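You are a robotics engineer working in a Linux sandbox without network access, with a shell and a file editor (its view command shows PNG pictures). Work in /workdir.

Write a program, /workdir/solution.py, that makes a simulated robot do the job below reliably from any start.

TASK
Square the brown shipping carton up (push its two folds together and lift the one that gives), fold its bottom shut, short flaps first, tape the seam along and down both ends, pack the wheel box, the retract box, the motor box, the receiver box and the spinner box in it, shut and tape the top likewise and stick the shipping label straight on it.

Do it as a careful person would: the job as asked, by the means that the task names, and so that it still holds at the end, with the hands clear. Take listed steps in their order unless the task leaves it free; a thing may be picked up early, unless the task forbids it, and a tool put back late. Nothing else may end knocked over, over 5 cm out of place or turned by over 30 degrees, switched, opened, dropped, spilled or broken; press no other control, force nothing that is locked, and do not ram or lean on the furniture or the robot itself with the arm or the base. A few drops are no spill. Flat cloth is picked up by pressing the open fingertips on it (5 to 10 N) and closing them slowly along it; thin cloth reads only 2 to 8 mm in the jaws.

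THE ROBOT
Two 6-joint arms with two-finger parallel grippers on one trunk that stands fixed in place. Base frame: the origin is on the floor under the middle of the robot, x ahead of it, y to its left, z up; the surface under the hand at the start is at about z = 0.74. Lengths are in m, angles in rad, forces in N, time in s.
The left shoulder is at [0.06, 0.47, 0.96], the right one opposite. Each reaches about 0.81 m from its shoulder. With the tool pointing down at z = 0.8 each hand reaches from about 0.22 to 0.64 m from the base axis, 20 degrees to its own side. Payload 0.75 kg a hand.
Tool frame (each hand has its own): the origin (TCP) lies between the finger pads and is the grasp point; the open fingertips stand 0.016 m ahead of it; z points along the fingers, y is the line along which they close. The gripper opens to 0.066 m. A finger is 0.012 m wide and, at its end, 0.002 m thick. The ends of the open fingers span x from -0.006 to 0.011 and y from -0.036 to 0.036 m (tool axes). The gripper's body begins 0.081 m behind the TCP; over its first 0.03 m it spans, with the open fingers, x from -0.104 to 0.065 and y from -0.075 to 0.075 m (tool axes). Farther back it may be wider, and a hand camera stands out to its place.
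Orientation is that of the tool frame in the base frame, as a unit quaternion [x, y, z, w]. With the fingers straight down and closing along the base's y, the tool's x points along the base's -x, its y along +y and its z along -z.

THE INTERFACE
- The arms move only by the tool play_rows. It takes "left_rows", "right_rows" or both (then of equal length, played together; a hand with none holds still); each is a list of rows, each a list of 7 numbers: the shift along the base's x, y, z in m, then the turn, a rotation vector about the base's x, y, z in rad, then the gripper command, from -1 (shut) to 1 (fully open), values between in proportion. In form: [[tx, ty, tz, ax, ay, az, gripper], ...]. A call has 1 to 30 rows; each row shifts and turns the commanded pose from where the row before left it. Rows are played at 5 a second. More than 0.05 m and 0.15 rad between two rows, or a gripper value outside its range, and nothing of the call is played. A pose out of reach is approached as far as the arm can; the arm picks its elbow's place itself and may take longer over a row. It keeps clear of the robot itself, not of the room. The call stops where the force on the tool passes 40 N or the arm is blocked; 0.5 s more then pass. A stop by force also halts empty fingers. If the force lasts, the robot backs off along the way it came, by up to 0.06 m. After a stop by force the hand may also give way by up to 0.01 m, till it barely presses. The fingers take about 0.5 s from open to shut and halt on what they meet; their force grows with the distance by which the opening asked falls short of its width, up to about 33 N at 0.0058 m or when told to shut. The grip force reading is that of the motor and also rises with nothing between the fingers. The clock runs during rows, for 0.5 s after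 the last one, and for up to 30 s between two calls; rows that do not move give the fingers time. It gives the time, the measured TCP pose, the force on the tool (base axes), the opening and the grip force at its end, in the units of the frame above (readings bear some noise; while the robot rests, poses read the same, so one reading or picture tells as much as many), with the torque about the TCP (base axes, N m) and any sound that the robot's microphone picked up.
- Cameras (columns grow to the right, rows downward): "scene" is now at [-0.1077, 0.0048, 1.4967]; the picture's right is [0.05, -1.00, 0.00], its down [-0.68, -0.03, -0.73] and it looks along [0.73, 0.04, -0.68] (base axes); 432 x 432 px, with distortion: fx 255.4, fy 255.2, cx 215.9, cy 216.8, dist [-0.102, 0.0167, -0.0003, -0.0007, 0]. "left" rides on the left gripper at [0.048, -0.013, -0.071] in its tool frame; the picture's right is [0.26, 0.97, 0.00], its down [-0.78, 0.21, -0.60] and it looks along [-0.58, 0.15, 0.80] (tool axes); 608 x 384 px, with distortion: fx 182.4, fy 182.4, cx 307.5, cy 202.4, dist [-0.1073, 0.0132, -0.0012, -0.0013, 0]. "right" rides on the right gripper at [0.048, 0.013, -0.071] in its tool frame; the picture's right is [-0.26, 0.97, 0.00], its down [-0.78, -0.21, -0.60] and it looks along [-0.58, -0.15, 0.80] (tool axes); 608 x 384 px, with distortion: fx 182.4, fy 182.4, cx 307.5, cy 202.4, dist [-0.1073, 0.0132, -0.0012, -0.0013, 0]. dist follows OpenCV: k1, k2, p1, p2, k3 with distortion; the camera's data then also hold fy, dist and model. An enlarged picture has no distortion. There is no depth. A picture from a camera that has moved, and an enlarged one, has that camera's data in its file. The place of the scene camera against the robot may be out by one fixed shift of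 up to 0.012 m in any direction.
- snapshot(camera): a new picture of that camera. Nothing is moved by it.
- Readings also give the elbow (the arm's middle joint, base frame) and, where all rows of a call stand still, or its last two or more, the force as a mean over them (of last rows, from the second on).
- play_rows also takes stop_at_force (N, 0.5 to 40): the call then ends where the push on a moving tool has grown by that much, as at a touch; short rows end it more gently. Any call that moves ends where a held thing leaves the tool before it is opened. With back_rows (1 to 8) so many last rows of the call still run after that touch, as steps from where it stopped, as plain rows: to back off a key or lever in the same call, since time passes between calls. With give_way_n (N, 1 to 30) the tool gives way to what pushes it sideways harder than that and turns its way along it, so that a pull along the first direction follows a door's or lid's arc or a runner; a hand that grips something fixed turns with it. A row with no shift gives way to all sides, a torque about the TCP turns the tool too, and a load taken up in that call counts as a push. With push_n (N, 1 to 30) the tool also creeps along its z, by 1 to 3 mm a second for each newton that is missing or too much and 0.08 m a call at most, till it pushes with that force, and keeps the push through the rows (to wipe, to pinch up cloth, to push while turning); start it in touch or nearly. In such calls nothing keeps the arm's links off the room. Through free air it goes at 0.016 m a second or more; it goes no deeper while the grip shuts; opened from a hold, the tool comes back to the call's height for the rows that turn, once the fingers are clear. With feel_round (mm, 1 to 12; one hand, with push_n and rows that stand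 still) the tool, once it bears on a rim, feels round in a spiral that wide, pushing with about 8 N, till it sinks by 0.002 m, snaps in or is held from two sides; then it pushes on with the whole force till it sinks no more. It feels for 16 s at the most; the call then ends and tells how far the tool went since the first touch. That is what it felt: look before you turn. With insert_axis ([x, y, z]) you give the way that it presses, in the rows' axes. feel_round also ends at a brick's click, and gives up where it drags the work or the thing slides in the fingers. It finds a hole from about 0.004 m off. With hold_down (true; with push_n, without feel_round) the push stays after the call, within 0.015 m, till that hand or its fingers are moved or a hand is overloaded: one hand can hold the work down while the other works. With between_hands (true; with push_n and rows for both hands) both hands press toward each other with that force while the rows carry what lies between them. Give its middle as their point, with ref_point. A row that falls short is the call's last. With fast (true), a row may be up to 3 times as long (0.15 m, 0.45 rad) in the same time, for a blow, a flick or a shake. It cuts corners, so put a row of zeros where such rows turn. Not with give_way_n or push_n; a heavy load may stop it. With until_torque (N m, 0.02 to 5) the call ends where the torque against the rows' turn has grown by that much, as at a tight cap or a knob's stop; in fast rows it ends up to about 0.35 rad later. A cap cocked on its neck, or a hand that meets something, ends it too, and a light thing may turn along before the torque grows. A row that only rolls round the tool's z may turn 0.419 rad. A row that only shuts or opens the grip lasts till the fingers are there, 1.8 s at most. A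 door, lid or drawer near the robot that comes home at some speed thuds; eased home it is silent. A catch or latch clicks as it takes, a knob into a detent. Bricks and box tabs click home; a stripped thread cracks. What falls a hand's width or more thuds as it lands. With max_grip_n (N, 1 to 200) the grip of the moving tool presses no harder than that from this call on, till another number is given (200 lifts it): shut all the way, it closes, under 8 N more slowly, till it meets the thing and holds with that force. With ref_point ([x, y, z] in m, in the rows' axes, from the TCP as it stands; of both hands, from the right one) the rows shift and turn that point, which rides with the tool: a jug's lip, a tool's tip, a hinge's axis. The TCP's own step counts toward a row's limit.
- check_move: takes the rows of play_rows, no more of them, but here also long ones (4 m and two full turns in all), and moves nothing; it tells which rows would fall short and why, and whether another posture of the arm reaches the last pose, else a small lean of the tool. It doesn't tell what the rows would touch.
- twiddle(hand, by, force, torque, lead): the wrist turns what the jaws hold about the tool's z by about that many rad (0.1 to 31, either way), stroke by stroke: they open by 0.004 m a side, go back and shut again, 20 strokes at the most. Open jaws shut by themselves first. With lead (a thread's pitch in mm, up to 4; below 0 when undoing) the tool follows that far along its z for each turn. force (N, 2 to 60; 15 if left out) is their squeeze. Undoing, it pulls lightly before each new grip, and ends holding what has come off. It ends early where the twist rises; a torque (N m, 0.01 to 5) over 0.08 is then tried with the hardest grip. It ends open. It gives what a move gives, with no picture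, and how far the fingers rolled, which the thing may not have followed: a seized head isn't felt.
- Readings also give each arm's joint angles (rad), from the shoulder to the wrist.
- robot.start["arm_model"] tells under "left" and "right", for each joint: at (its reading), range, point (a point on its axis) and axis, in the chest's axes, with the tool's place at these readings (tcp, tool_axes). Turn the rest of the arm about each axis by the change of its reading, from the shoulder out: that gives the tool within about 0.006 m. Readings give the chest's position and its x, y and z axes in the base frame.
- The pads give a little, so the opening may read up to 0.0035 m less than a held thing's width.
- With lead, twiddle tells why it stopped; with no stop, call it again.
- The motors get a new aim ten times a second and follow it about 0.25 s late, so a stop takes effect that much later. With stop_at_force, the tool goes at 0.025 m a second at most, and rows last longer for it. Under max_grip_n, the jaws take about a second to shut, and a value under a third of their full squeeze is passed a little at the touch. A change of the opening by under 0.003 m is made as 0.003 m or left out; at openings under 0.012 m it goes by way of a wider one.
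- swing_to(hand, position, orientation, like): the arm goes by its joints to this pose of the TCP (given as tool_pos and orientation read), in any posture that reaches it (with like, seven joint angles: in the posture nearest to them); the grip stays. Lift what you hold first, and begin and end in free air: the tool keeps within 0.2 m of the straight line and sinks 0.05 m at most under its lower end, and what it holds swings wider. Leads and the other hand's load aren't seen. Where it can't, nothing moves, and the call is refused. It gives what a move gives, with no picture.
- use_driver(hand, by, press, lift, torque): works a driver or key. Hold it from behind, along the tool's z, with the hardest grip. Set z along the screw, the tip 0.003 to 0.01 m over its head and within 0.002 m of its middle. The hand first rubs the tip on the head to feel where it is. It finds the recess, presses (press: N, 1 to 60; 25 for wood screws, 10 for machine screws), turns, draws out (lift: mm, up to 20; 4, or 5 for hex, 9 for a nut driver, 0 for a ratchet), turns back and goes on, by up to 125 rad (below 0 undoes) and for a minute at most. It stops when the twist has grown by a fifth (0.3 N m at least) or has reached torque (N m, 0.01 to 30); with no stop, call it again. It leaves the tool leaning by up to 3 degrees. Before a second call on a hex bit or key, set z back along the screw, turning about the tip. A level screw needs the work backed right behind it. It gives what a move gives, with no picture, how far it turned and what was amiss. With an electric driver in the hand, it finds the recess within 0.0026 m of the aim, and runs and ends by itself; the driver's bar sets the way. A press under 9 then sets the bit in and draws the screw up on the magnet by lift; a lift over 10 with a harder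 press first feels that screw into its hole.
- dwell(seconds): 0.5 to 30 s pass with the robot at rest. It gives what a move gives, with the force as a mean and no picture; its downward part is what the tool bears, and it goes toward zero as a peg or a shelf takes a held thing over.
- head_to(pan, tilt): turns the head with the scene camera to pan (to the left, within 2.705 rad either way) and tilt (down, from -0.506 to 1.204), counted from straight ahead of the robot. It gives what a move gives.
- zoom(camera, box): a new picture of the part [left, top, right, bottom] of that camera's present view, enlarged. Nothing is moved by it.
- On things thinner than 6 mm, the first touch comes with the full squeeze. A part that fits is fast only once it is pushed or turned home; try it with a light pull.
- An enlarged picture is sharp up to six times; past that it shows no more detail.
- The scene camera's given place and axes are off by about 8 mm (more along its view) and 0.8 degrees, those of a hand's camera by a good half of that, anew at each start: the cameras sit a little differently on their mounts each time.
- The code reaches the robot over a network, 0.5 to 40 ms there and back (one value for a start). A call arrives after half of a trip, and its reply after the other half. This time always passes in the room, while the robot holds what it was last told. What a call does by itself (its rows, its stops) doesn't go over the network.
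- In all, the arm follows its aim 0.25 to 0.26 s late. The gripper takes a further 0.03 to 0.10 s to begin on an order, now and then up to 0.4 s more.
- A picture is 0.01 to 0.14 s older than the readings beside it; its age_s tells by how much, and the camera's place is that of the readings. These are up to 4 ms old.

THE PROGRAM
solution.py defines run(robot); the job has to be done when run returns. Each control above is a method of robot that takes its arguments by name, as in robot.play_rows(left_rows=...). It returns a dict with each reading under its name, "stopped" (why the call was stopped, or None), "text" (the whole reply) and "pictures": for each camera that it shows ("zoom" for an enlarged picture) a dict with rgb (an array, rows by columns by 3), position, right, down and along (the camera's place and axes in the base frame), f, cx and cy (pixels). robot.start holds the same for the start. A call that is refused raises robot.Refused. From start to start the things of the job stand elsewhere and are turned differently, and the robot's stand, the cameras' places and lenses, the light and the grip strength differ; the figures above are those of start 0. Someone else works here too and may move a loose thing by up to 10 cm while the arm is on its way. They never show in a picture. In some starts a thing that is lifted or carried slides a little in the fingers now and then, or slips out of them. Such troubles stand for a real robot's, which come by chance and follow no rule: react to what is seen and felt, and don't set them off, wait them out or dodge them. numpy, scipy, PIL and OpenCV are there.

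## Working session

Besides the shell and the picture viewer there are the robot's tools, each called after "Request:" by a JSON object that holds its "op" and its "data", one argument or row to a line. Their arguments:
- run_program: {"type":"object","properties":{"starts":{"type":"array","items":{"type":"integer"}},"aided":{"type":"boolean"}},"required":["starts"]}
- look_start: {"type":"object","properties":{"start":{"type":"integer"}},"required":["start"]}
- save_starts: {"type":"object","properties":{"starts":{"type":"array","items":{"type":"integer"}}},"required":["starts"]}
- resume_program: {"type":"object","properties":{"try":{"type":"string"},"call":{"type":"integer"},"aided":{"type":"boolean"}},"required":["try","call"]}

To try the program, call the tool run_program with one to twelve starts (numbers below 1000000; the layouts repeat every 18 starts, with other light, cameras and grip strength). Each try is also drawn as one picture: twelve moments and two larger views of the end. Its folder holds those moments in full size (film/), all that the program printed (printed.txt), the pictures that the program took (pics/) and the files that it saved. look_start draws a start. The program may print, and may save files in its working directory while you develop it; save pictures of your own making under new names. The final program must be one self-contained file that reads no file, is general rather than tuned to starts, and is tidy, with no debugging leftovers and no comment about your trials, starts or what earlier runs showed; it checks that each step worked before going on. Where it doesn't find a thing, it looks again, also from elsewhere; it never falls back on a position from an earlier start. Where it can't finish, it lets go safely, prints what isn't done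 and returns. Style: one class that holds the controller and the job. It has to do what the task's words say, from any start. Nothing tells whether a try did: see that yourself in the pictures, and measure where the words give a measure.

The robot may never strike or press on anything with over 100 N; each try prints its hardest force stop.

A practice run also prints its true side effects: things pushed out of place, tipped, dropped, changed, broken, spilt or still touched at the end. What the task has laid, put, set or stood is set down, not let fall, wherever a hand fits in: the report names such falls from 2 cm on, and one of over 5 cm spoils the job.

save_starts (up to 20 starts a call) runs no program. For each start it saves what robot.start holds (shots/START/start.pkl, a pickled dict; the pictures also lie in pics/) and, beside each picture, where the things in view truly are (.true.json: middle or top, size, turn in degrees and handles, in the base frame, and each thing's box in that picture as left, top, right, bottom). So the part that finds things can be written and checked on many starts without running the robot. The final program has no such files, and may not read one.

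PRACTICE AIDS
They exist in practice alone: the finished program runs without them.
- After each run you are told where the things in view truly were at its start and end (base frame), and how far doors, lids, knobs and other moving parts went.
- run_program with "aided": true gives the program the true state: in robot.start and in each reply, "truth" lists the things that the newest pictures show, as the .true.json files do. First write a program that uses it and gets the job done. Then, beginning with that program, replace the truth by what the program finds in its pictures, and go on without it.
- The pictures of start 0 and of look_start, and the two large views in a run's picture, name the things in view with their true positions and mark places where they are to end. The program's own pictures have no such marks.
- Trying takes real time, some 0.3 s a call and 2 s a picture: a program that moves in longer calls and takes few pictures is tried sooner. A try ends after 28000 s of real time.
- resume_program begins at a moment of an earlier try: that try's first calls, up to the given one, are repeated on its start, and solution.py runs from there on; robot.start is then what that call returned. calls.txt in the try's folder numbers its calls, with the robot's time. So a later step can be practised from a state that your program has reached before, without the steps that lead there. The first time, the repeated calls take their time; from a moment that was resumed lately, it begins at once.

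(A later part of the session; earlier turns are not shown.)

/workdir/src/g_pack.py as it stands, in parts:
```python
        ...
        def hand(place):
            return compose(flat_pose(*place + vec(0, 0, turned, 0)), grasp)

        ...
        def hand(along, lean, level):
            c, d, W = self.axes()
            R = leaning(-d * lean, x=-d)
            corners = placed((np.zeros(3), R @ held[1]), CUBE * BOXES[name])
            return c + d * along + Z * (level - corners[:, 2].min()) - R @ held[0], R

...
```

Request:
{"op": "resume_program", "data": {
  "try": "100_start49",
  "call": 317,
  "aided": true
}}

```text
start 49: the program ran to its end; ended at 638 s after 267 calls; force stops 0; side effects: none; picture: runs/101_start49/film.png
truly, at the start (base frame, m): wheel box middle [0.692, -0.271, 0.755], turned -71.0 degrees; brown shipping carton inside top [0.34, 0.057, 0.828], turned -81.0 degrees; retract box middle [0.377, -0.396, 0.756], turned 126.0 degrees; motor box middle [0.325, -0.28, 0.76], turned -90.0 degrees; receiver box middle [0.568, -0.316, 0.752], turned 123.0 degrees; spinner box middle [0.442, -0.284, 0.761], turned 74.0 degrees; shipping label middle [0.603, 0.473, 0.815], turned -88.0 degrees; brown shipping carton left bottom flap middle [0.289, 0.084, 0.749], turned to 0.0 degrees (shut 90.0, open 0.0); brown shipping carton front bottom flap middle [0.291, 0.049, 0.742], turned to 0.0 degrees (shut 90.0, open 0.0); brown shipping carton left wall middle [0.378, 0.098, 0.749], turned to 2.0 degrees (shut 90.0, open 0.0); brown shipping carton back bottom flap middle [0.318, -0.119, 0.752], turned to 0.0 degrees (shut 90.0, open 0.0); brown shipping carton back wall middle [0.411, -0.104, 0.752], turned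 to 178.0 degrees (shut 90.0, open 0.0); brown shipping carton left top flap middle [0.467, 0.113, 0.749], turned to 0.0 degrees (shut 90.0, open 0.0); brown shipping carton front top flap middle [0.476, 0.079, 0.742], turned to 0.0 degrees (shut 90.0, open 0.0); brown shipping carton back top flap middle [0.504, -0.089, 0.752], turned to 0.0 degrees (shut 90.0, open 0.0); red tape gun middle [0.479, 0.321, 0.769], turned 1.0 degrees
truly, at the end (base frame, m): brown shipping carton middle [0.424, -0.009, 0.792], turned -140.0 degrees; wheel box middle [0.429, 0.106, 0.762], turned 40.0 degrees; brown shipping carton inside top [0.368, 0.057, 0.748], turned -140.0 degrees; retract box middle [0.429, 0.105, 0.793], turned -140.0 degrees; motor box middle [0.365, 0.057, 0.766], turned -140.0 degrees; receiver box middle [0.425, 0.104, 0.821], turned -139.0 degrees; spinner box middle [0.375, 0.06, 0.806], turned 130.0 degrees; shipping label middle [0.603, 0.473, 0.815], turned -88.0 degrees; brown shipping carton back top flap middle [0.309, 0.136, 0.885], turned to -16.1 degrees (shut 90.0, open 0.0); brown shipping carton left top flap middle [0.464, 0.139, 0.882], turned to -1.1 degrees (shut 90.0, open 0.0); red tape gun middle [0.492, 0.324, 0.769], turned 2.0 degrees; brown shipping carton back wall middle [0.317, 0.127, 0.792], turned to 87.9 degrees (shut 90.0, open 0.0); brown shipping carton left wall middle [0.463, 0.138, 0.792], turned to 92.1 degrees (shut 90.0, open 0.0); brown shipping carton right top flap middle [0.278, -0.02, 0.882], turned to 0.6 degrees (shut 90.0, open 0.0); brown shipping carton front top flap middle [0.434, -0.02, 0.884], turned to -19.1 degrees (shut 90.0, open 0.0); brown shipping carton left bottom flap middle [0.429, 0.112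, 0.745], turned to 89.8 degrees (shut 90.0, open 0.0)
truly, parts that move: brown shipping carton left bottom flap turns from 90 (shut) to 0 (open) degrees: 0 at the start, 0 to 170.5 on the way, 89.8 at the end; brown shipping carton front bottom flap turns from 90 (shut) to 0 (open) degrees: 0 at the start, -3.3 to 90.4 on the way, 90.1 at the end; brown shipping carton left wall turns from 90 (shut) to 0 (open) degrees: 2 at the start, 2 to 102 on the way, 92.1 at the end; brown shipping carton back bottom flap turns from 90 (shut) to 0 (open) degrees: 0 at the start, -15.3 to 90.5 on the way, 90 at the end; brown shipping carton back wall turns from 90 (shut) to 0 (open) degrees: 178 at the start, 78 to 178 on the way, 87.9 at the end; brown shipping carton left top flap turns from 90 (shut) to 0 (open) degrees: 0 at the start, -1.5 to 0 on the way, -1.1 at the end; brown shipping carton front top flap turns from 90 (shut) to 0 (open) degrees: 0 at the start, -44.2 to 3.8 on the way, -19.1 at the end; brown shipping carton back top flap turns from 90 (shut) to 0 (open) degrees: 0 at the start, -38.8 to 2.4 on the way, -16.1 at the end
```

Request:
{"op": "resume_program", "data": {
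  "try": "100_start48",
  "call": 483,
  "aided": true
}}

```text
start 48: the program ran to its end; ended at 758 s after 183 calls; force stops 4, the hardest at 40 N; side effects: none; picture: runs/102_start48/film.png
truly, at the start (base frame, m): wheel box middle [0.387, -0.462, 0.755], turned -27.0 degrees; brown shipping carton inside top [0.29, 0.105, 0.828], turned -90.0 degrees; retract box middle [0.231, -0.355, 0.756], turned 2.0 degrees; motor box middle [0.498, -0.326, 0.76], turned -81.0 degrees; receiver box middle [0.389, -0.304, 0.752], turned -64.0 degrees; spinner box middle [0.539, -0.421, 0.761], turned -114.0 degrees; shipping label middle [0.42, 0.465, 0.815], turned -90.0 degrees; brown shipping carton left wall middle [0.335, 0.14, 0.749], turned to 2.0 degrees (shut 90.0, open 0.0); brown shipping carton left top flap middle [0.425, 0.14, 0.749], turned to 0.0 degrees (shut 90.0, open 0.0); brown shipping carton front top flap middle [0.429, 0.105, 0.742], turned to 0.0 degrees (shut 90.0, open 0.0); brown shipping carton left bottom flap middle [0.245, 0.14, 0.749], turned to 0.0 degrees (shut 90.0, open 0.0); brown shipping carton front bottom flap middle [0.241, 0.105, 0.742], turned to 0.0 degrees (shut 90.0, open 0.0); brown shipping carton back wall middle [0.335, -0.065, 0.752], turned to 178.0 degrees (shut 90.0, open 0.0); brown shipping carton back top flap middle [0.429, -0.065, 0.752], turned to 0.0 degrees (shut 90.0, open 0.0); brown shipping carton back bottom flap middle [0.241, -0.065, 0.752], turned to 0.0 degrees (shut 90.0, open 0.0); red tape gun middle [0.353, 0.33, 0.769], turned 0.0 degrees
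truly, at the end (base frame, m): brown shipping carton middle [0.429, 0.0, 0.792], turned -139.0 degrees; wheel box middle [0.425, 0.115, 0.762], turned 41.0 degrees; brown shipping carton inside top [0.372, 0.065, 0.748], turned -139.0 degrees; retract box middle [0.426, 0.116, 0.793], turned -138.0 degrees; motor box middle [0.364, 0.061, 0.766], turned -140.0 degrees; receiver box middle [0.426, 0.113, 0.821], turned -139.0 degrees; spinner box middle [0.376, 0.069, 0.806], turned -49.0 degrees; shipping label middle [0.42, 0.465, 0.815], turned -90.0 degrees; red tape gun middle [0.355, 0.341, 0.769], turned 3.0 degrees; brown shipping carton back top flap middle [0.312, 0.144, 0.884], turned to -16.4 degrees (shut 90.0, open 0.0); label feeder middle [0.446, 0.465, 0.777], turned -90.0 degrees; brown shipping carton left top flap middle [0.467, 0.147, 0.882], turned to -0.3 degrees (shut 90.0, open 0.0); brown shipping carton back wall middle [0.32, 0.135, 0.792], turned to 87.9 degrees (shut 90.0, open 0.0); brown shipping carton left wall middle [0.467, 0.147, 0.792], turned to 92.1 degrees (shut 90.0, open 0.0); brown shipping carton right top flap middle [0.283, -0.013, 0.882], turned to 0.6 degrees (shut 90.0, open 0.0); brown shipping carton left bottom flap middle [0.433, 0.12, 0.745], turned to 89.7 degrees (shut 90.0, open 0.0)
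truly, parts that move: brown shipping carton left wall turns from 90 (shut) to 0 (open) degrees: 2 at the start, 2 to 102.8 on the way, 92.1 at the end; brown shipping carton left top flap turns from 90 (shut) to 0 (open) degrees: 0 at the start, -1.4 to 0.3 on the way, -0.3 at the end; brown shipping carton front top flap turns from 90 (shut) to 0 (open) degrees: 0 at the start, -40 to 4.1 on the way, -17 at the end; brown shipping carton left bottom flap turns from 90 (shut) to 0 (open) degrees: 0 at the start, -0.7 to 167.8 on the way, 89.7 at the end; brown shipping carton front bottom flap turns from 90 (shut) to 0 (open) degrees: 0 at the start, -3.3 to 90.3 on the way, 90 at the end; brown shipping carton back wall turns from 90 (shut) to 0 (open) degrees: 178 at the start, 77.2 to 178 on the way, 87.9 at the end; brown shipping carton back top flap turns from 90 (shut) to 0 (open) degrees: 0 at the start, -39.3 to 3.1 on the way, -16.4 at the end; brown shipping carton back bottom flap turns from 90 (shut) to 0 (open) degrees: 0 at the start, -21.3 to 90.3 on the way, 90 at the end
```

Request:
{"op": "resume_program", "data": {
  "try": "100_start56",
  "call": 590,
  "aided": true
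}}

```text
start 56: the program ran to its end; ended at 904 s after 146 calls; force stops 0; side effects: none; picture: runs/103_start56/film.png
truly, at the start (base frame, m): wheel box middle [0.671, -0.089, 0.755], turned -4.0 degrees; brown shipping carton inside top [0.445, 0.059, 0.828], turned -97.0 degrees; retract box middle [0.334, -0.293, 0.756], turned 108.0 degrees; motor box middle [0.41, -0.411, 0.76], turned -150.0 degrees; receiver box middle [0.575, -0.354, 0.752], turned -37.0 degrees; spinner box middle [0.447, -0.291, 0.761], turned -167.0 degrees; shipping label middle [0.592, 0.473, 0.815], turned -93.0 degrees; brown shipping carton left bottom flap middle [0.404, 0.099, 0.749], turned to 0.0 degrees (shut 90.0, open 0.0); brown shipping carton front bottom flap middle [0.396, 0.065, 0.742], turned to 0.0 degrees (shut 90.0, open 0.0); brown shipping carton back bottom flap middle [0.376, -0.104, 0.752], turned to 0.0 degrees (shut 90.0, open 0.0); brown shipping carton left wall middle [0.493, 0.089, 0.749], turned to 2.0 degrees (shut 90.0, open 0.0); brown shipping carton back wall middle [0.469, -0.115, 0.752], turned to 178.0 degrees (shut 90.0, open 0.0); brown shipping carton left top flap middle [0.582, 0.079, 0.749], turned to 0.0 degrees (shut 90.0, open 0.0); brown shipping carton front top flap middle [0.582, 0.043, 0.742], turned to 0.0 degrees (shut 90.0, open 0.0); red tape gun middle [0.482, 0.319, 0.769], turned 2.0 degrees; brown shipping carton back top flap middle [0.563, -0.125, 0.752], turned to 0.0 degrees (shut 90.0, open 0.0)
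truly, at the end (base frame, m): brown shipping carton middle [0.415, -0.007, 0.792], turned -141.0 degrees; wheel box middle [0.415, 0.11, 0.762], turned 40.0 degrees; brown shipping carton inside top [0.36, 0.06, 0.748], turned -141.0 degrees; retract box middle [0.418, 0.108, 0.793], turned 40.0 degrees; motor box middle [0.354, 0.057, 0.766], turned -140.0 degrees; receiver box middle [0.418, 0.107, 0.821], turned 41.0 degrees; spinner box middle [0.365, 0.065, 0.806], turned -140.0 degrees; shipping label middle [0.33, 0.091, 0.845], turned -51.0 degrees; red tape gun middle [0.486, 0.323, 0.769], turned 4.0 degrees; brown shipping carton back top flap middle [0.337, 0.098, 0.843], turned to 90.1 degrees (shut 90.0, open 0.0); brown shipping carton left top flap middle [0.422, 0.113, 0.839], turned to 89.8 degrees (shut 90.0, open 0.0); brown shipping carton back wall middle [0.31, 0.131, 0.792], turned to 88.1 degrees (shut 90.0, open 0.0); brown shipping carton left wall middle [0.457, 0.139, 0.792], turned to 91.9 degrees (shut 90.0, open 0.0); label feeder middle [0.618, 0.472, 0.777], turned -93.0 degrees; brown shipping carton front top flap middle [0.387, 0.027, 0.843], turned to 90.1 degrees (shut 90.0, open 0.0); brown shipping carton left bottom flap middle [0.422, 0.113, 0.745], turned to 89.7 degrees (shut 90.0, open 0.0)
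truly, parts that move: brown shipping carton left bottom flap turns from 90 (shut) to 0 (open) degrees: 0 at the start, -0.3 to 172 on the way, 89.7 at the end; brown shipping carton front bottom flap turns from 90 (shut) to 0 (open) degrees: 0 at the start, -3.3 to 90.3 on the way, 90 at the end; brown shipping carton back bottom flap turns from 90 (shut) to 0 (open) degrees: 0 at the start, -12.5 to 90.3 on the way, 90 at the end; brown shipping carton left wall turns from 90 (shut) to 0 (open) degrees: 2 at the start, 2 to 105 on the way, 91.9 at the end; brown shipping carton back wall turns from 90 (shut) to 0 (open) degrees: 178 at the start, 75 to 178 on the way, 88.1 at the end; brown shipping carton left top flap turns from 90 (shut) to 0 (open) degrees: 0 at the start, -1.7 to 93.2 on the way, 89.8 at the end; brown shipping carton front top flap turns from 90 (shut) to 0 (open) degrees: 0 at the start, -35.8 to 90.3 on the way, 90.1 at the end; brown shipping carton back top flap turns from 90 (shut) to 0 (open) degrees: 0 at the start, -39.6 to 90.3 on the way, 90.1 at the end
```

Request:
{"op": "resume_program", "data": {
  "try": "100_start52",
  "call": 739,
  "aided": true
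}}

```text
start 52: the program ran to its end; ended at 947 s after 52 calls; force stops 0; side effects: none; picture: runs/104_start52/film.png
truly, at the start (base frame, m): wheel box middle [0.563, -0.391, 0.755], turned -118.0 degrees; brown shipping carton inside top [0.361, 0.058, 0.828], turned -76.0 degrees; retract box middle [0.438, -0.317, 0.756], turned -31.0 degrees; motor box middle [0.324, -0.295, 0.76], turned -142.0 degrees; receiver box middle [0.249, -0.422, 0.752], turned 96.0 degrees; spinner box middle [0.329, -0.392, 0.761], turned 13.0 degrees; shipping label middle [0.419, 0.468, 0.815], turned -91.0 degrees; brown shipping carton left bottom flap middle [0.309, 0.081, 0.749], turned to 0.0 degrees (shut 90.0, open 0.0); brown shipping carton left wall middle [0.396, 0.103, 0.749], turned to 2.0 degrees (shut 90.0, open 0.0); brown shipping carton front bottom flap middle [0.314, 0.046, 0.742], turned to 0.0 degrees (shut 90.0, open 0.0); brown shipping carton left top flap middle [0.483, 0.126, 0.749], turned to 0.0 degrees (shut 90.0, open 0.0); brown shipping carton front top flap middle [0.496, 0.093, 0.742], turned to 0.0 degrees (shut 90.0, open 0.0); red tape gun middle [0.395, 0.316, 0.769], turned 5.0 degrees; brown shipping carton back bottom flap middle [0.356, -0.119, 0.752], turned to 0.0 degrees (shut 90.0, open 0.0); brown shipping carton back wall middle [0.447, -0.095, 0.752], turned to 178.0 degrees (shut 90.0, open 0.0); brown shipping carton back top flap middle [0.538, -0.072, 0.752], turned to 0.0 degrees (shut 90.0, open 0.0)
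truly, at the end (base frame, m): brown shipping carton middle [0.409, -0.013, 0.792], turned -139.0 degrees; wheel box middle [0.41, 0.105, 0.762], turned -141.0 degrees; brown shipping carton inside top [0.353, 0.053, 0.748], turned -139.0 degrees; retract box middle [0.41, 0.107, 0.793], turned 40.0 degrees; motor box middle [0.346, 0.052, 0.766], turned 34.0 degrees; spinner box middle [0.358, 0.058, 0.806], turned -131.0 degrees; shipping label middle [0.324, 0.087, 0.845], turned -49.0 degrees; red tape gun middle [0.39, 0.326, 0.769], turned 6.0 degrees; label feeder middle [0.445, 0.468, 0.777], turned -91.0 degrees; brown shipping carton back top flap middle [0.328, 0.09, 0.843], turned to 89.9 degrees (shut 90.0, open 0.0); brown shipping carton left top flap middle [0.413, 0.107, 0.839], turned to 89.8 degrees (shut 90.0, open 0.0); brown shipping carton back wall middle [0.3, 0.123, 0.792], turned to 88.2 degrees (shut 90.0, open 0.0); brown shipping carton left wall middle [0.447, 0.134, 0.792], turned to 91.8 degrees (shut 90.0, open 0.0); brown shipping carton front top flap middle [0.381, 0.02, 0.843], turned to 90.0 degrees (shut 90.0, open 0.0); brown shipping carton left bottom flap middle [0.413, 0.107, 0.745], turned to 89.7 degrees (shut 90.0, open 0.0); black banana plug middle [0.521, -0.591, 0.746], turned 180.0 degrees
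truly, parts that move: brown shipping carton left bottom flap turns from 90 (shut) to 0 (open) degrees: 0 at the start, -0.4 to 172 on the way, 89.7 at the end; brown shipping carton left wall turns from 90 (shut) to 0 (open) degrees: 2 at the start, 2 to 104.2 on the way, 91.8 at the end; brown shipping carton front bottom flap turns from 90 (shut) to 0 (open) degrees: 0 at the start, -3.2 to 90.3 on the way, 90 at the end; brown shipping carton left top flap turns from 90 (shut) to 0 (open) degrees: 0 at the start, -1.9 to 93.5 on the way, 89.8 at the end; brown shipping carton front top flap turns from 90 (shut) to 0 (open) degrees: 0 at the start, -36.3 to 90.3 on the way, 90 at the end; brown shipping carton back bottom flap turns from 90 (shut) to 0 (open) degrees: 0 at the start, -13.3 to 90.3 on the way, 90 at the end; brown shipping carton back wall turns from 90 (shut) to 0 (open) degrees: 178 at the start, 75.7 to 178 on the way, 88.2 at the end; brown shipping carton back top flap turns from 90 (shut) to 0 (open) degrees: 0 at the start, -39.6 to 90.3 on the way, 89.9 at the end
```

```bash
cd /workdir && cat > dev/pr.sh <<'E'
#!/bin/bash
for n in "$@"; do for d in /workdir/runs/${n}_start*; do echo "== $(basename $d)"; grep -v '^ *$\|see1\|SAVED' $d/printed.txt | sed 's/; the commanded pose is now the measured one//; s/ play_rows>/>/; s/ age 0 g 66 hand.*//; s/ (the readings are from after the stop)//; s/: [klfr][a-z]*=.*\( in\| true\)/\1/' | awk '/heard: rip(, rip)*$/{printf "r";next}{print}' | cut -c1-${W:-130}; done; done
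E
bash dev/pr.sh 101 102 103 104
```

```text
== 101_start49
   draw wheel 695,-269,109,754 by -49,-49,0
[336] drawn wheel 645,-319,755 yaw -71.0 tilt 0 | s,w -39,-467 age 0 g 0 hand 650,-317,789 e 2,-0,1 T 4,6,-39,-14,8,16
   draw wheel 645,-318,-71,755 by -18,-68,0
   f12 wheel right q0.80 err 12,8 -1 z -13
[359] drawn wheel 626,-389,755 yaw -72.0 tilt 0 | s,w -99,-507 age 0 g 0 hand 643,-381,788 e 1,-2,1 T 6,1,-26,-17,5,18
   f21 feel wheel q0.82 err along 4 -> 3 age 0
   f22 wheel right q0.79 err 10,10 0 z 4
[405] stowed wheel 425,103,762 yaw 40.0 tilt 0 | s,w 69,-3
   f30 feel retract q0.00 err along 4 -> 4 age 0
   f31 retract right q0.70 err 17,16 1 z -5
[444] stowed retract 423,100,793 yaw -140.0 tilt 0 | s,w 66,-4
   f38 feel motor q0.77 err along 2 -> 2 age 0
[487] stowed motor 365,56,766 yaw -140.0 tilt 3 | s,w -7,-0
   draw receiver 551,-314,129,752 by 50,0,0
[500] drawn receiver 601,-315,752 yaw 128.0 tilt 0 | s,w -68,-435 age 0 g 0 hand 605,-311,782 e -1,2,0 T 8,0,-15,-21,-4,26
   f48 feel receiver q0.81 err along 4 -> 2 age 0
[545] stowed receiver 425,104,821 yaw -139.0 tilt 0 | s,w 70,-2
   f54 feel spinner q0.83 err along 4 -> 4 age 0
[584] stowed spinner 375,60,806 yaw 130.0 tilt 3 | s,w 4,-3
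ALL DONE
== 102_start48
   f2 motor scene q1.00 err 5,-4 0 z -1
   f4 spinner scene q1.00 err 5,-4 -0 z -0
   f8 feel retract q0.34 err along 2 -> 2 age 0
   f9 retract right q0.69 err 21,8 0 z 2
[523] stowed retract 422,111,793 yaw -139.0 tilt 0 | s,w 68,8
   f10 motor scene q0.99 err 6,-4 0 z -1
   f12 spinner scene q0.97 err 5,-4 -0 z -0
   f13 motor right q0.57 err 6,-1 -0 z -13
  <539> stopped in row 1 (right hand): the force on the tool passed its limit at 40 N
Trouble: a move was cut short (stopped in row 1 (right hand): the force on the tool passed its limit at 40 N).
   [550] f21 see3 q0.74 376,61,41,88 u -17,0,-16,4 in 370,62,748 yaw 41
   f24 spinner scene q0.95 err 5,-4 -0 z -0
   f25 motor right q0.72 err 3,-3 0 z -0
   f28 feel motor q1.00 err along 4 -> 4 age 0
   f29 motor right q0.91 err 9,-2 0 z 0
[592] stowed motor 364,61,766 yaw -140.0 tilt 3 | s,w -9,8
   f31 spinner scene q1.00 err 5,-4 -0 z -0
   f35 feel receiver q0.76 err along 3 -> 4 age 0
   f36 receiver right q0.95 err 8,-5 -0 z -0
[630] stowed receiver 426,113,821 yaw -139.0 tilt 0 | s,w 69,6
   f37 spinner scene q0.99 err 5,-4 -0 z -0
   f41 feel spinner q0.77 err along 3 -> 4 age 0
   f42 spinner right q0.93 err 7,-4 -1 z 5
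[666] stowed spinner 376,69,806 yaw -49.0 tilt 3 | s,w 2,5
ALL DONE
== 103_start56
  <597> stopped in row 3 (left hand): the held thing left the tool
   [604] f2 see3 q0.83 362,59,39,89 u 55,91,47,91 in 360,60,748 yaw 39
rrrrrrrrr  <669> heard: snap
   [683] f9 see3 q0.88 363,58,39,89 u 99,93,92,93 in 361,61,748 yaw 39
   tape far .################ ok [True]
   tape near ################# ok [True]
   [718] f14 see3 q0.87 362,58,39,89 u 100,93,92,93 in 360,60,748 yaw 39
   [733] f15 see3 q0.82 362,58,39,89 u 100,93,92,93 in 360,60,748 yaw 39
[735] end label s,w,z -4,46,-4 yaw -0 tilt 0 ft [0.845, 0.845] age 0 e -1,-1,-3 F 6,-2,2
ALL DONE
== 104_start52
   [773] f5 see3 q0.89 360,53,40,88 u 103,98,91,99 in 353,53,748 yaw 41
   [788] f6 see3 q0.75 360,53,41,88 u 103,98,91,99 in 353,53,748 yaw 41
[790] end label s,w,z -5,49,-4 yaw 0 tilt 0 ft [0.845, 0.846] age 0 e -5,-1,6 F 6,-2,3
ALL DONE
```

```bash
cd /workdir; wc -l src/*.py; cat dev/whole.sh dev/res.sh; cat src/g_pack.py
```

```text
  167 src/a_geometry.py
  228 src/b_vision.py
  224 src/c_arms.py
  148 src/d_sight.py
  408 src/e_carton.py
  224 src/f_tape.py
  209 src/g_pack.py
   99 src/h_label.py
   62 src/y_job.py
    4 src/z_run.py
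 1773 total
#!/bin/bash
cd /workdir; cat dev/p1.py dev/full.py > dev/m8.py; printf 'def main(robot,S):\n    s=Dev(robot); S.append(s); job(s)\n' >> dev/m8.py;  bash dev/mk.sh dev/m8.py | grep -v 'left q'
#!/bin/bash
# usage: res.sh "RUN/state:first:last[:extra code]" ...   one entry per start; prints the resume call numbers
cd /workdir; python3 - "$@" <<'P'
import sys,re
T={}
for a in sys.argv[1:]:
    st,f,l,*x=a.split(':',3); run,name=st.split('/')
    n=int([l_.split()[2] for l_ in open(f'/workdir/runs/{run}/printed.txt') if l_.startswith('SAVED '+name+' ')][0])
    T[int(run.split('start')[1].split('_')[0])]=(st,n,int(f),int(l),x[0] if x else ''); print(run,n)
open('/workdir/dev/m8.py','w').write(open('/workdir/dev/p1.py').read()+open('/workdir/dev/full.py').read()+f'''
def main(robot,S):
    T={T!r}
    st,n,f,l,x=list(T.values())[0] if DRY else T[int(os.getcwd().split('start')[-1].split('_')[0])]
    s=Dev(robot,st,n); S.append(s); exec(x,globals(),{{'s':s}}); job(s,f,l)
''')
P
bash dev/mk.sh dev/m8.py ${1%%:*} | grep -v 'left q'

    # The boxes

    def fit_box(self, name, view, guesses, spread, hiding=()):
        """Place, turn and height of a box's middle."""
        return self.locate(box_layers(name), [view], lambda x: flat_pose(*x), guesses, spread, hiding=hiding)

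    def spot_box(self, name, camera):
        """The place of a box on the table; None if the camera does not show it."""
        level = TABLE + BOXES[name][2] / 2
        spots = self.patches(self.look(camera), name, level, 0.03)
        for x, y in [spot for spot in spots if np.linalg.norm(spot - shoulder('right')[:2]) < 0.8][:5]:
            view, guesses = self.look(camera, vec(x, y, level), 0.2), [vec(x, y, yaw, level) for yaw in range(0, 180, 30)]
            for hiding in ((), set(BOXES) - {'retract'}):
                place, quality = self.fit_box(name, view, guesses, vec(0.015, 0.015, 12, 0.0001), hiding)
                if quality > 0.65:
                    return place
        return None

    def find_box(self, name):
        """Look for a box on the table, from more and more sides."""
        for camera, outlook in (('scene', None), ('right', None), ('right', 4), ('right', 0), ('scene', 0)):
            if outlook is not None:
                self.travel(right=shifted(forward('right', OUTLOOKS[outlook]), Z * 0.05))
            if (place := self.spot_box(name, camera)) is not None:
                return place
        raise RuntimeError(f'the {name} box is not found')

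    def neighbours(self, name):
        """Places and sizes of the carton and of the boxes that are packed after this one."""
        later = list(BOXES)[list(BOXES).index(name) + 1:]
        boxes = [(place, BOXES[other]) for other in later if (place := self.spot_box(other, 'scene')) is not None]
        return [(self.place, vec(0.3, 0.3))] + boxes

    def box_grasp(self, name, place):
        """The turn from the box's way to the hand's, and the hand's pose on the box when so turned.

        The hand leans towards the shoulder as much as the reach asks for, or away from it if the wrist would be straight
        or the camera would meet the trunk.
        """
        size, behind = BOXES[name], STOWAGE[name][1]
        home = bearing(shoulder('right')[:2] - place[:2])
        askew = wrap(place[2] - home, 90 if size[0] < 0.058 else 180)
        for yaw in (home + askew, home + 180 + np.copysign(max(abs(askew), 14), askew)):
            box = flat_pose(*place[:2], yaw, place[3])
            for lean in range(STOWAGE[name][3][1] - 4, 29):
                grasp = vec(behind, 0, max(0.024, size[2] - 0.012) - size[2] / 2), leaning(X * lean, x=X)
                if stretch('right', compose(box, grasp)) < 0.56:
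                    break
            postures = [inverse('right', shifted(compose(box, grasp), Z * rise)) for rise in np.linspace(0, 0.15, 4)]
            if all(q is None or q[4] > 0.22 for q in postures) and placed(compose(box, grasp), vec(0.065, 0, -0.06))[0] > 0.22:
                break
        return yaw - place[2], grasp

    def box_reach(self, name, place):
        """How much farther the arm could stretch for a box; below zero also where the wrist cannot turn far enough."""
        turned, grasp = self.box_grasp(name, place)
        hand = compose(flat_pose(*place + vec(0, 0, turned, 0)), grasp)
        spare, q = 0.574 - stretch('right', hand), inverse('right', shifted(hand, Z * 0.05))
        return spare if spare < 0 or q is not None and abs(q[5]) < 2.92 else -0.03

    def close_in(self, name, place, hand, *rises):
        """Lower the hand towards the pose that the function gives, looking on the way; the box's place, if it has stayed."""
        self.travel(right=shifted(hand(place), Z * 0.11))
        for rise in rises:
            self.glide(right=shifted(hand(place), Z * rise))
            self.settle('right', within=0.0015)
            seen, quality = self.fit_box(name, self.look('right'), [place], vec(0.008, 0.008, 6, 0.002))
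            if quality < 0.5 or np.linalg.norm((seen - place)[:2]) > 0.018:
                return None
            place = seen
        return place

    def better_place(self, name, place, things):
        """A short shift that brings a box within reach and gives the fingers room, without pushing other things."""
        def merit(shift):
            goal = place + np.r_[shift, 0]
            swept = placed(flat_pose(*place), outline) + shift * vec(0.3, 0.65, 1)[:, None, None]
            return (min(self.box_reach(name, goal), 0.012) + min(finger_room(goal, things), 0.018) + 3 * min(clearance(swept, things), 0.01)
                    + 3 * min(goal[0] - 0.27, goal[1] + 0.48, 0) - 0.05 * np.linalg.norm(shift))

        outline = np.array([vec(x, y, 0) for x in np.linspace(-0.5, 0.5, 5) for y in np.linspace(-0.5, 0.5, 3)]) * BOXES[name]
        return max((heading(way) * length for way in range(0, 360, 15) for length in (0.03, 0.05, 0.07)), key=merit)

    def draw_box(self, name, place, shift):
        """Draw a box along by the fingertips on its top; a far one by the pad of one finger, the other finger before it."""
        def tip(place, rise=0.0, drawn=0.0):
            top, tilt = vec(*place[:2], TABLE + BOXES[name][2] + rise) + shift * drawn, lean - 150 * drawn * shift @ way
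            if not opening:
                return tip_at(top, leaning(way * lean, x=way), 0.009)
            edge = 0.5 / np.abs(way @ turn(Z, place[2]) / BOXES[name]).max()
            return tip_at(top + way * (edge - opening * cos(lean) / 2), leaning(way * tilt, y=-way), 0.003, opening / 2)

        home = (shoulder('right') - place[[0, 1, 3]]) * vec(1, 1, 0)
        way, lean = unit(home) if place[0] > 0.35 else -Y, np.interp(np.linalg.norm(home), [0.615, 0.685, 0.775], [12, 29, 54])
        opening = min((BOXES[name][2] - 0.001) / sin(lean), 0.055) if lean > 30 else 0
        self.jaws['right'] = opening / 0.033 - 1
        if (place := self.close_in(name, place, tip, 0.05)) is not None:
            self.glide(0.015, right=tip(place, 0.008))
            self.settle('right', within=0.003, tries=1)
            self.glide(0.01, {'right': -Z * 3}, right=tip(place))
            if self.miss('right')[2] < 0.009:
                self.glide(0.008, {'right': unit(shift) * 2 - Z * 3}, right=tip(place, 0, 1))

    def grip_box(self, name, place):
        """Grip a box; gives its pose in the hand, if it is there."""
        def hand(place):
            return compose(flat_pose(*place + vec(0, 0, turned, 0)), grasp)

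        turned, grasp = self.box_grasp(name, place)
        self.jaws['right'] = 1
        if (place := self.close_in(name, place, hand, 0.06, 0.036)) is None:
            return None
        self.glide(0.01, right=shifted(hand(place), Z * 0.032))
        self.settle('right', within=0.0012)
        self.glide(0.01, right=hand(place))
        self.settle('right', within=0.003, tries=2)
        if np.linalg.norm(self.miss('right')[:3]) < 0.007:
            self.grip(4, right=-1)
            if -0.006 < self.gap('right') - BOXES[name][1] < 0.004:
                self.box_home = hand(place)
                return placed(invert(self.pose('right')), place[[0, 1, 3]]) * vec(1, 0, 1), grasp[1].T
            self.grip(right=1)
        return None

    def pack_box(self, name):
        for _ in range(8):
            place = self.find_box(name)
            if clearance(place, [(self.place, 2 * vec(LONG, WIDE))]) < 0:
                return
            things = self.neighbours(name)
            if self.box_reach(name, place) < 0 or finger_room(place, things) < 0.006:
                self.draw_box(name, place, self.better_place(name, place, things))
            elif held := self.grip_box(name, place):
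                return self.stow_box(name, held)
            self.rise(0.88, 'right')
            self.park('right')
        raise RuntimeError(f'the {name} box cannot be taken')

    def feel_box(self, name, held):
        """How the box sits in the fingers, as the hand camera sees it."""
        def pose_of(x):
            return compose((vec(x[0], 0, x[1]), turn(Y, x[2])), held)

        hand = self.pose('right')
        x, quality = self.locate(box_layers(name), [self.look('right')], lambda x: compose(hand, pose_of(x)),
                                 [np.zeros(3)], vec(0.005, 0.003, 5))
        return pose_of(x) if quality > 0.5 else held

    def stow_box(self, name, held):
        """Lower the held box into the carton, slide it to its place and let go; one that falls short is slid on."""
        def hand(along, lean, level):
            c, d, W = self.axes()
            R = leaning(-d * lean, x=-d)
            corners = placed((np.zeros(3), R @ held[1]), CUBE * BOXES[name])
            return c + d * along + Z * (level - corners[:, 2].min()) - R @ held[0], R

        def set_down(along):
            self.glide(0.008, right=[hand(along, lean, level + 0.004), hand(along, lean, level - 0.003)])
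            if self.miss('right')[2] > 0.018:
                raise RuntimeError(f'the {name} box does not go into the carton')
            self.grip(right=1)
            self.relax('right')
            self.box_home = None
            self.glide(right=[hand(along, lean, level + 0.03), hand(*sinking, max(level + 0.04, rim - 0.075)), hand(0.0, 28, rim + 0.035)])

        under, _, sinking, (berth, lean) = STOWAGE[name]
        level = TABLE + 2 * BOARD + 0.001
        while under:
            level, under = level + BOXES[under][2], STOWAGE[under][0]
        rim = self.middle()[2] + TALL + BOARD + FLAP
        self.rise(rim + 0.08, 'right')
        self.hover(lambda: {'right': hand(0.0, 28, rim + 0.05)})
        self.glide(right=hand(0.0, 28, rim + 0.025))
        self.settle('right', within=0.003)
        held = self.feel_box(name, held)
        try:
            self.glide(right=[hand(0.0, 28, rim), hand(*sinking, rim - 0.075)])
            self.settle('right')
            self.glide(0.015, right=hand(*sinking, level + 0.02))
            self.settle('right')
        except RuntimeError:
            if self.gap('right') > 0.01:
                raise
            self.grip(right=1)
            self.glide(0.015, right=hand(*sinking, level + 0.005))
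            self.grip(4, right=-1)
        self.glide(0.008, right=hand(*sinking, level + 0.005))
        set_down(berth)
        c, d, W = self.axes()
        guess = np.r_[(c + d * berth)[:2], self.place[2], level + BOXES[name][2] / 2]
        seen, quality = self.fit_box(name, self.look('right'), [guess], vec(0.012, 0.008, 6, 0.002))
        if quality > 0.6 and (along := (seen[:2] - c[:2]) @ d[:2]) < min(berth, 0.01) - 0.01:
            self.glide(right=[hand(*sinking, max(level + 0.04, rim - 0.075)), hand(berth, lean, level + 0.035)])
            self.settle('right')
            self.glide(0.01, right=hand(berth, lean, level))
            self.grip(4, right=-1)
            set_down(2 * berth - along)
        self.park('right')
        if quality < 0.5 and self.spot_box(name, 'scene') is not None:
            raise RuntimeError(f'the {name} box is not in the carton')

    def return_box(self):
        if self.gap('right') > 0.03:
            self.travel(right=shifted(self.box_home, Z * 0.11))
            self.glide(0.015, right=self.box_home)
            self.grip(right=1)
            self.rise(0.88, 'right')
        self.box_home = None
```

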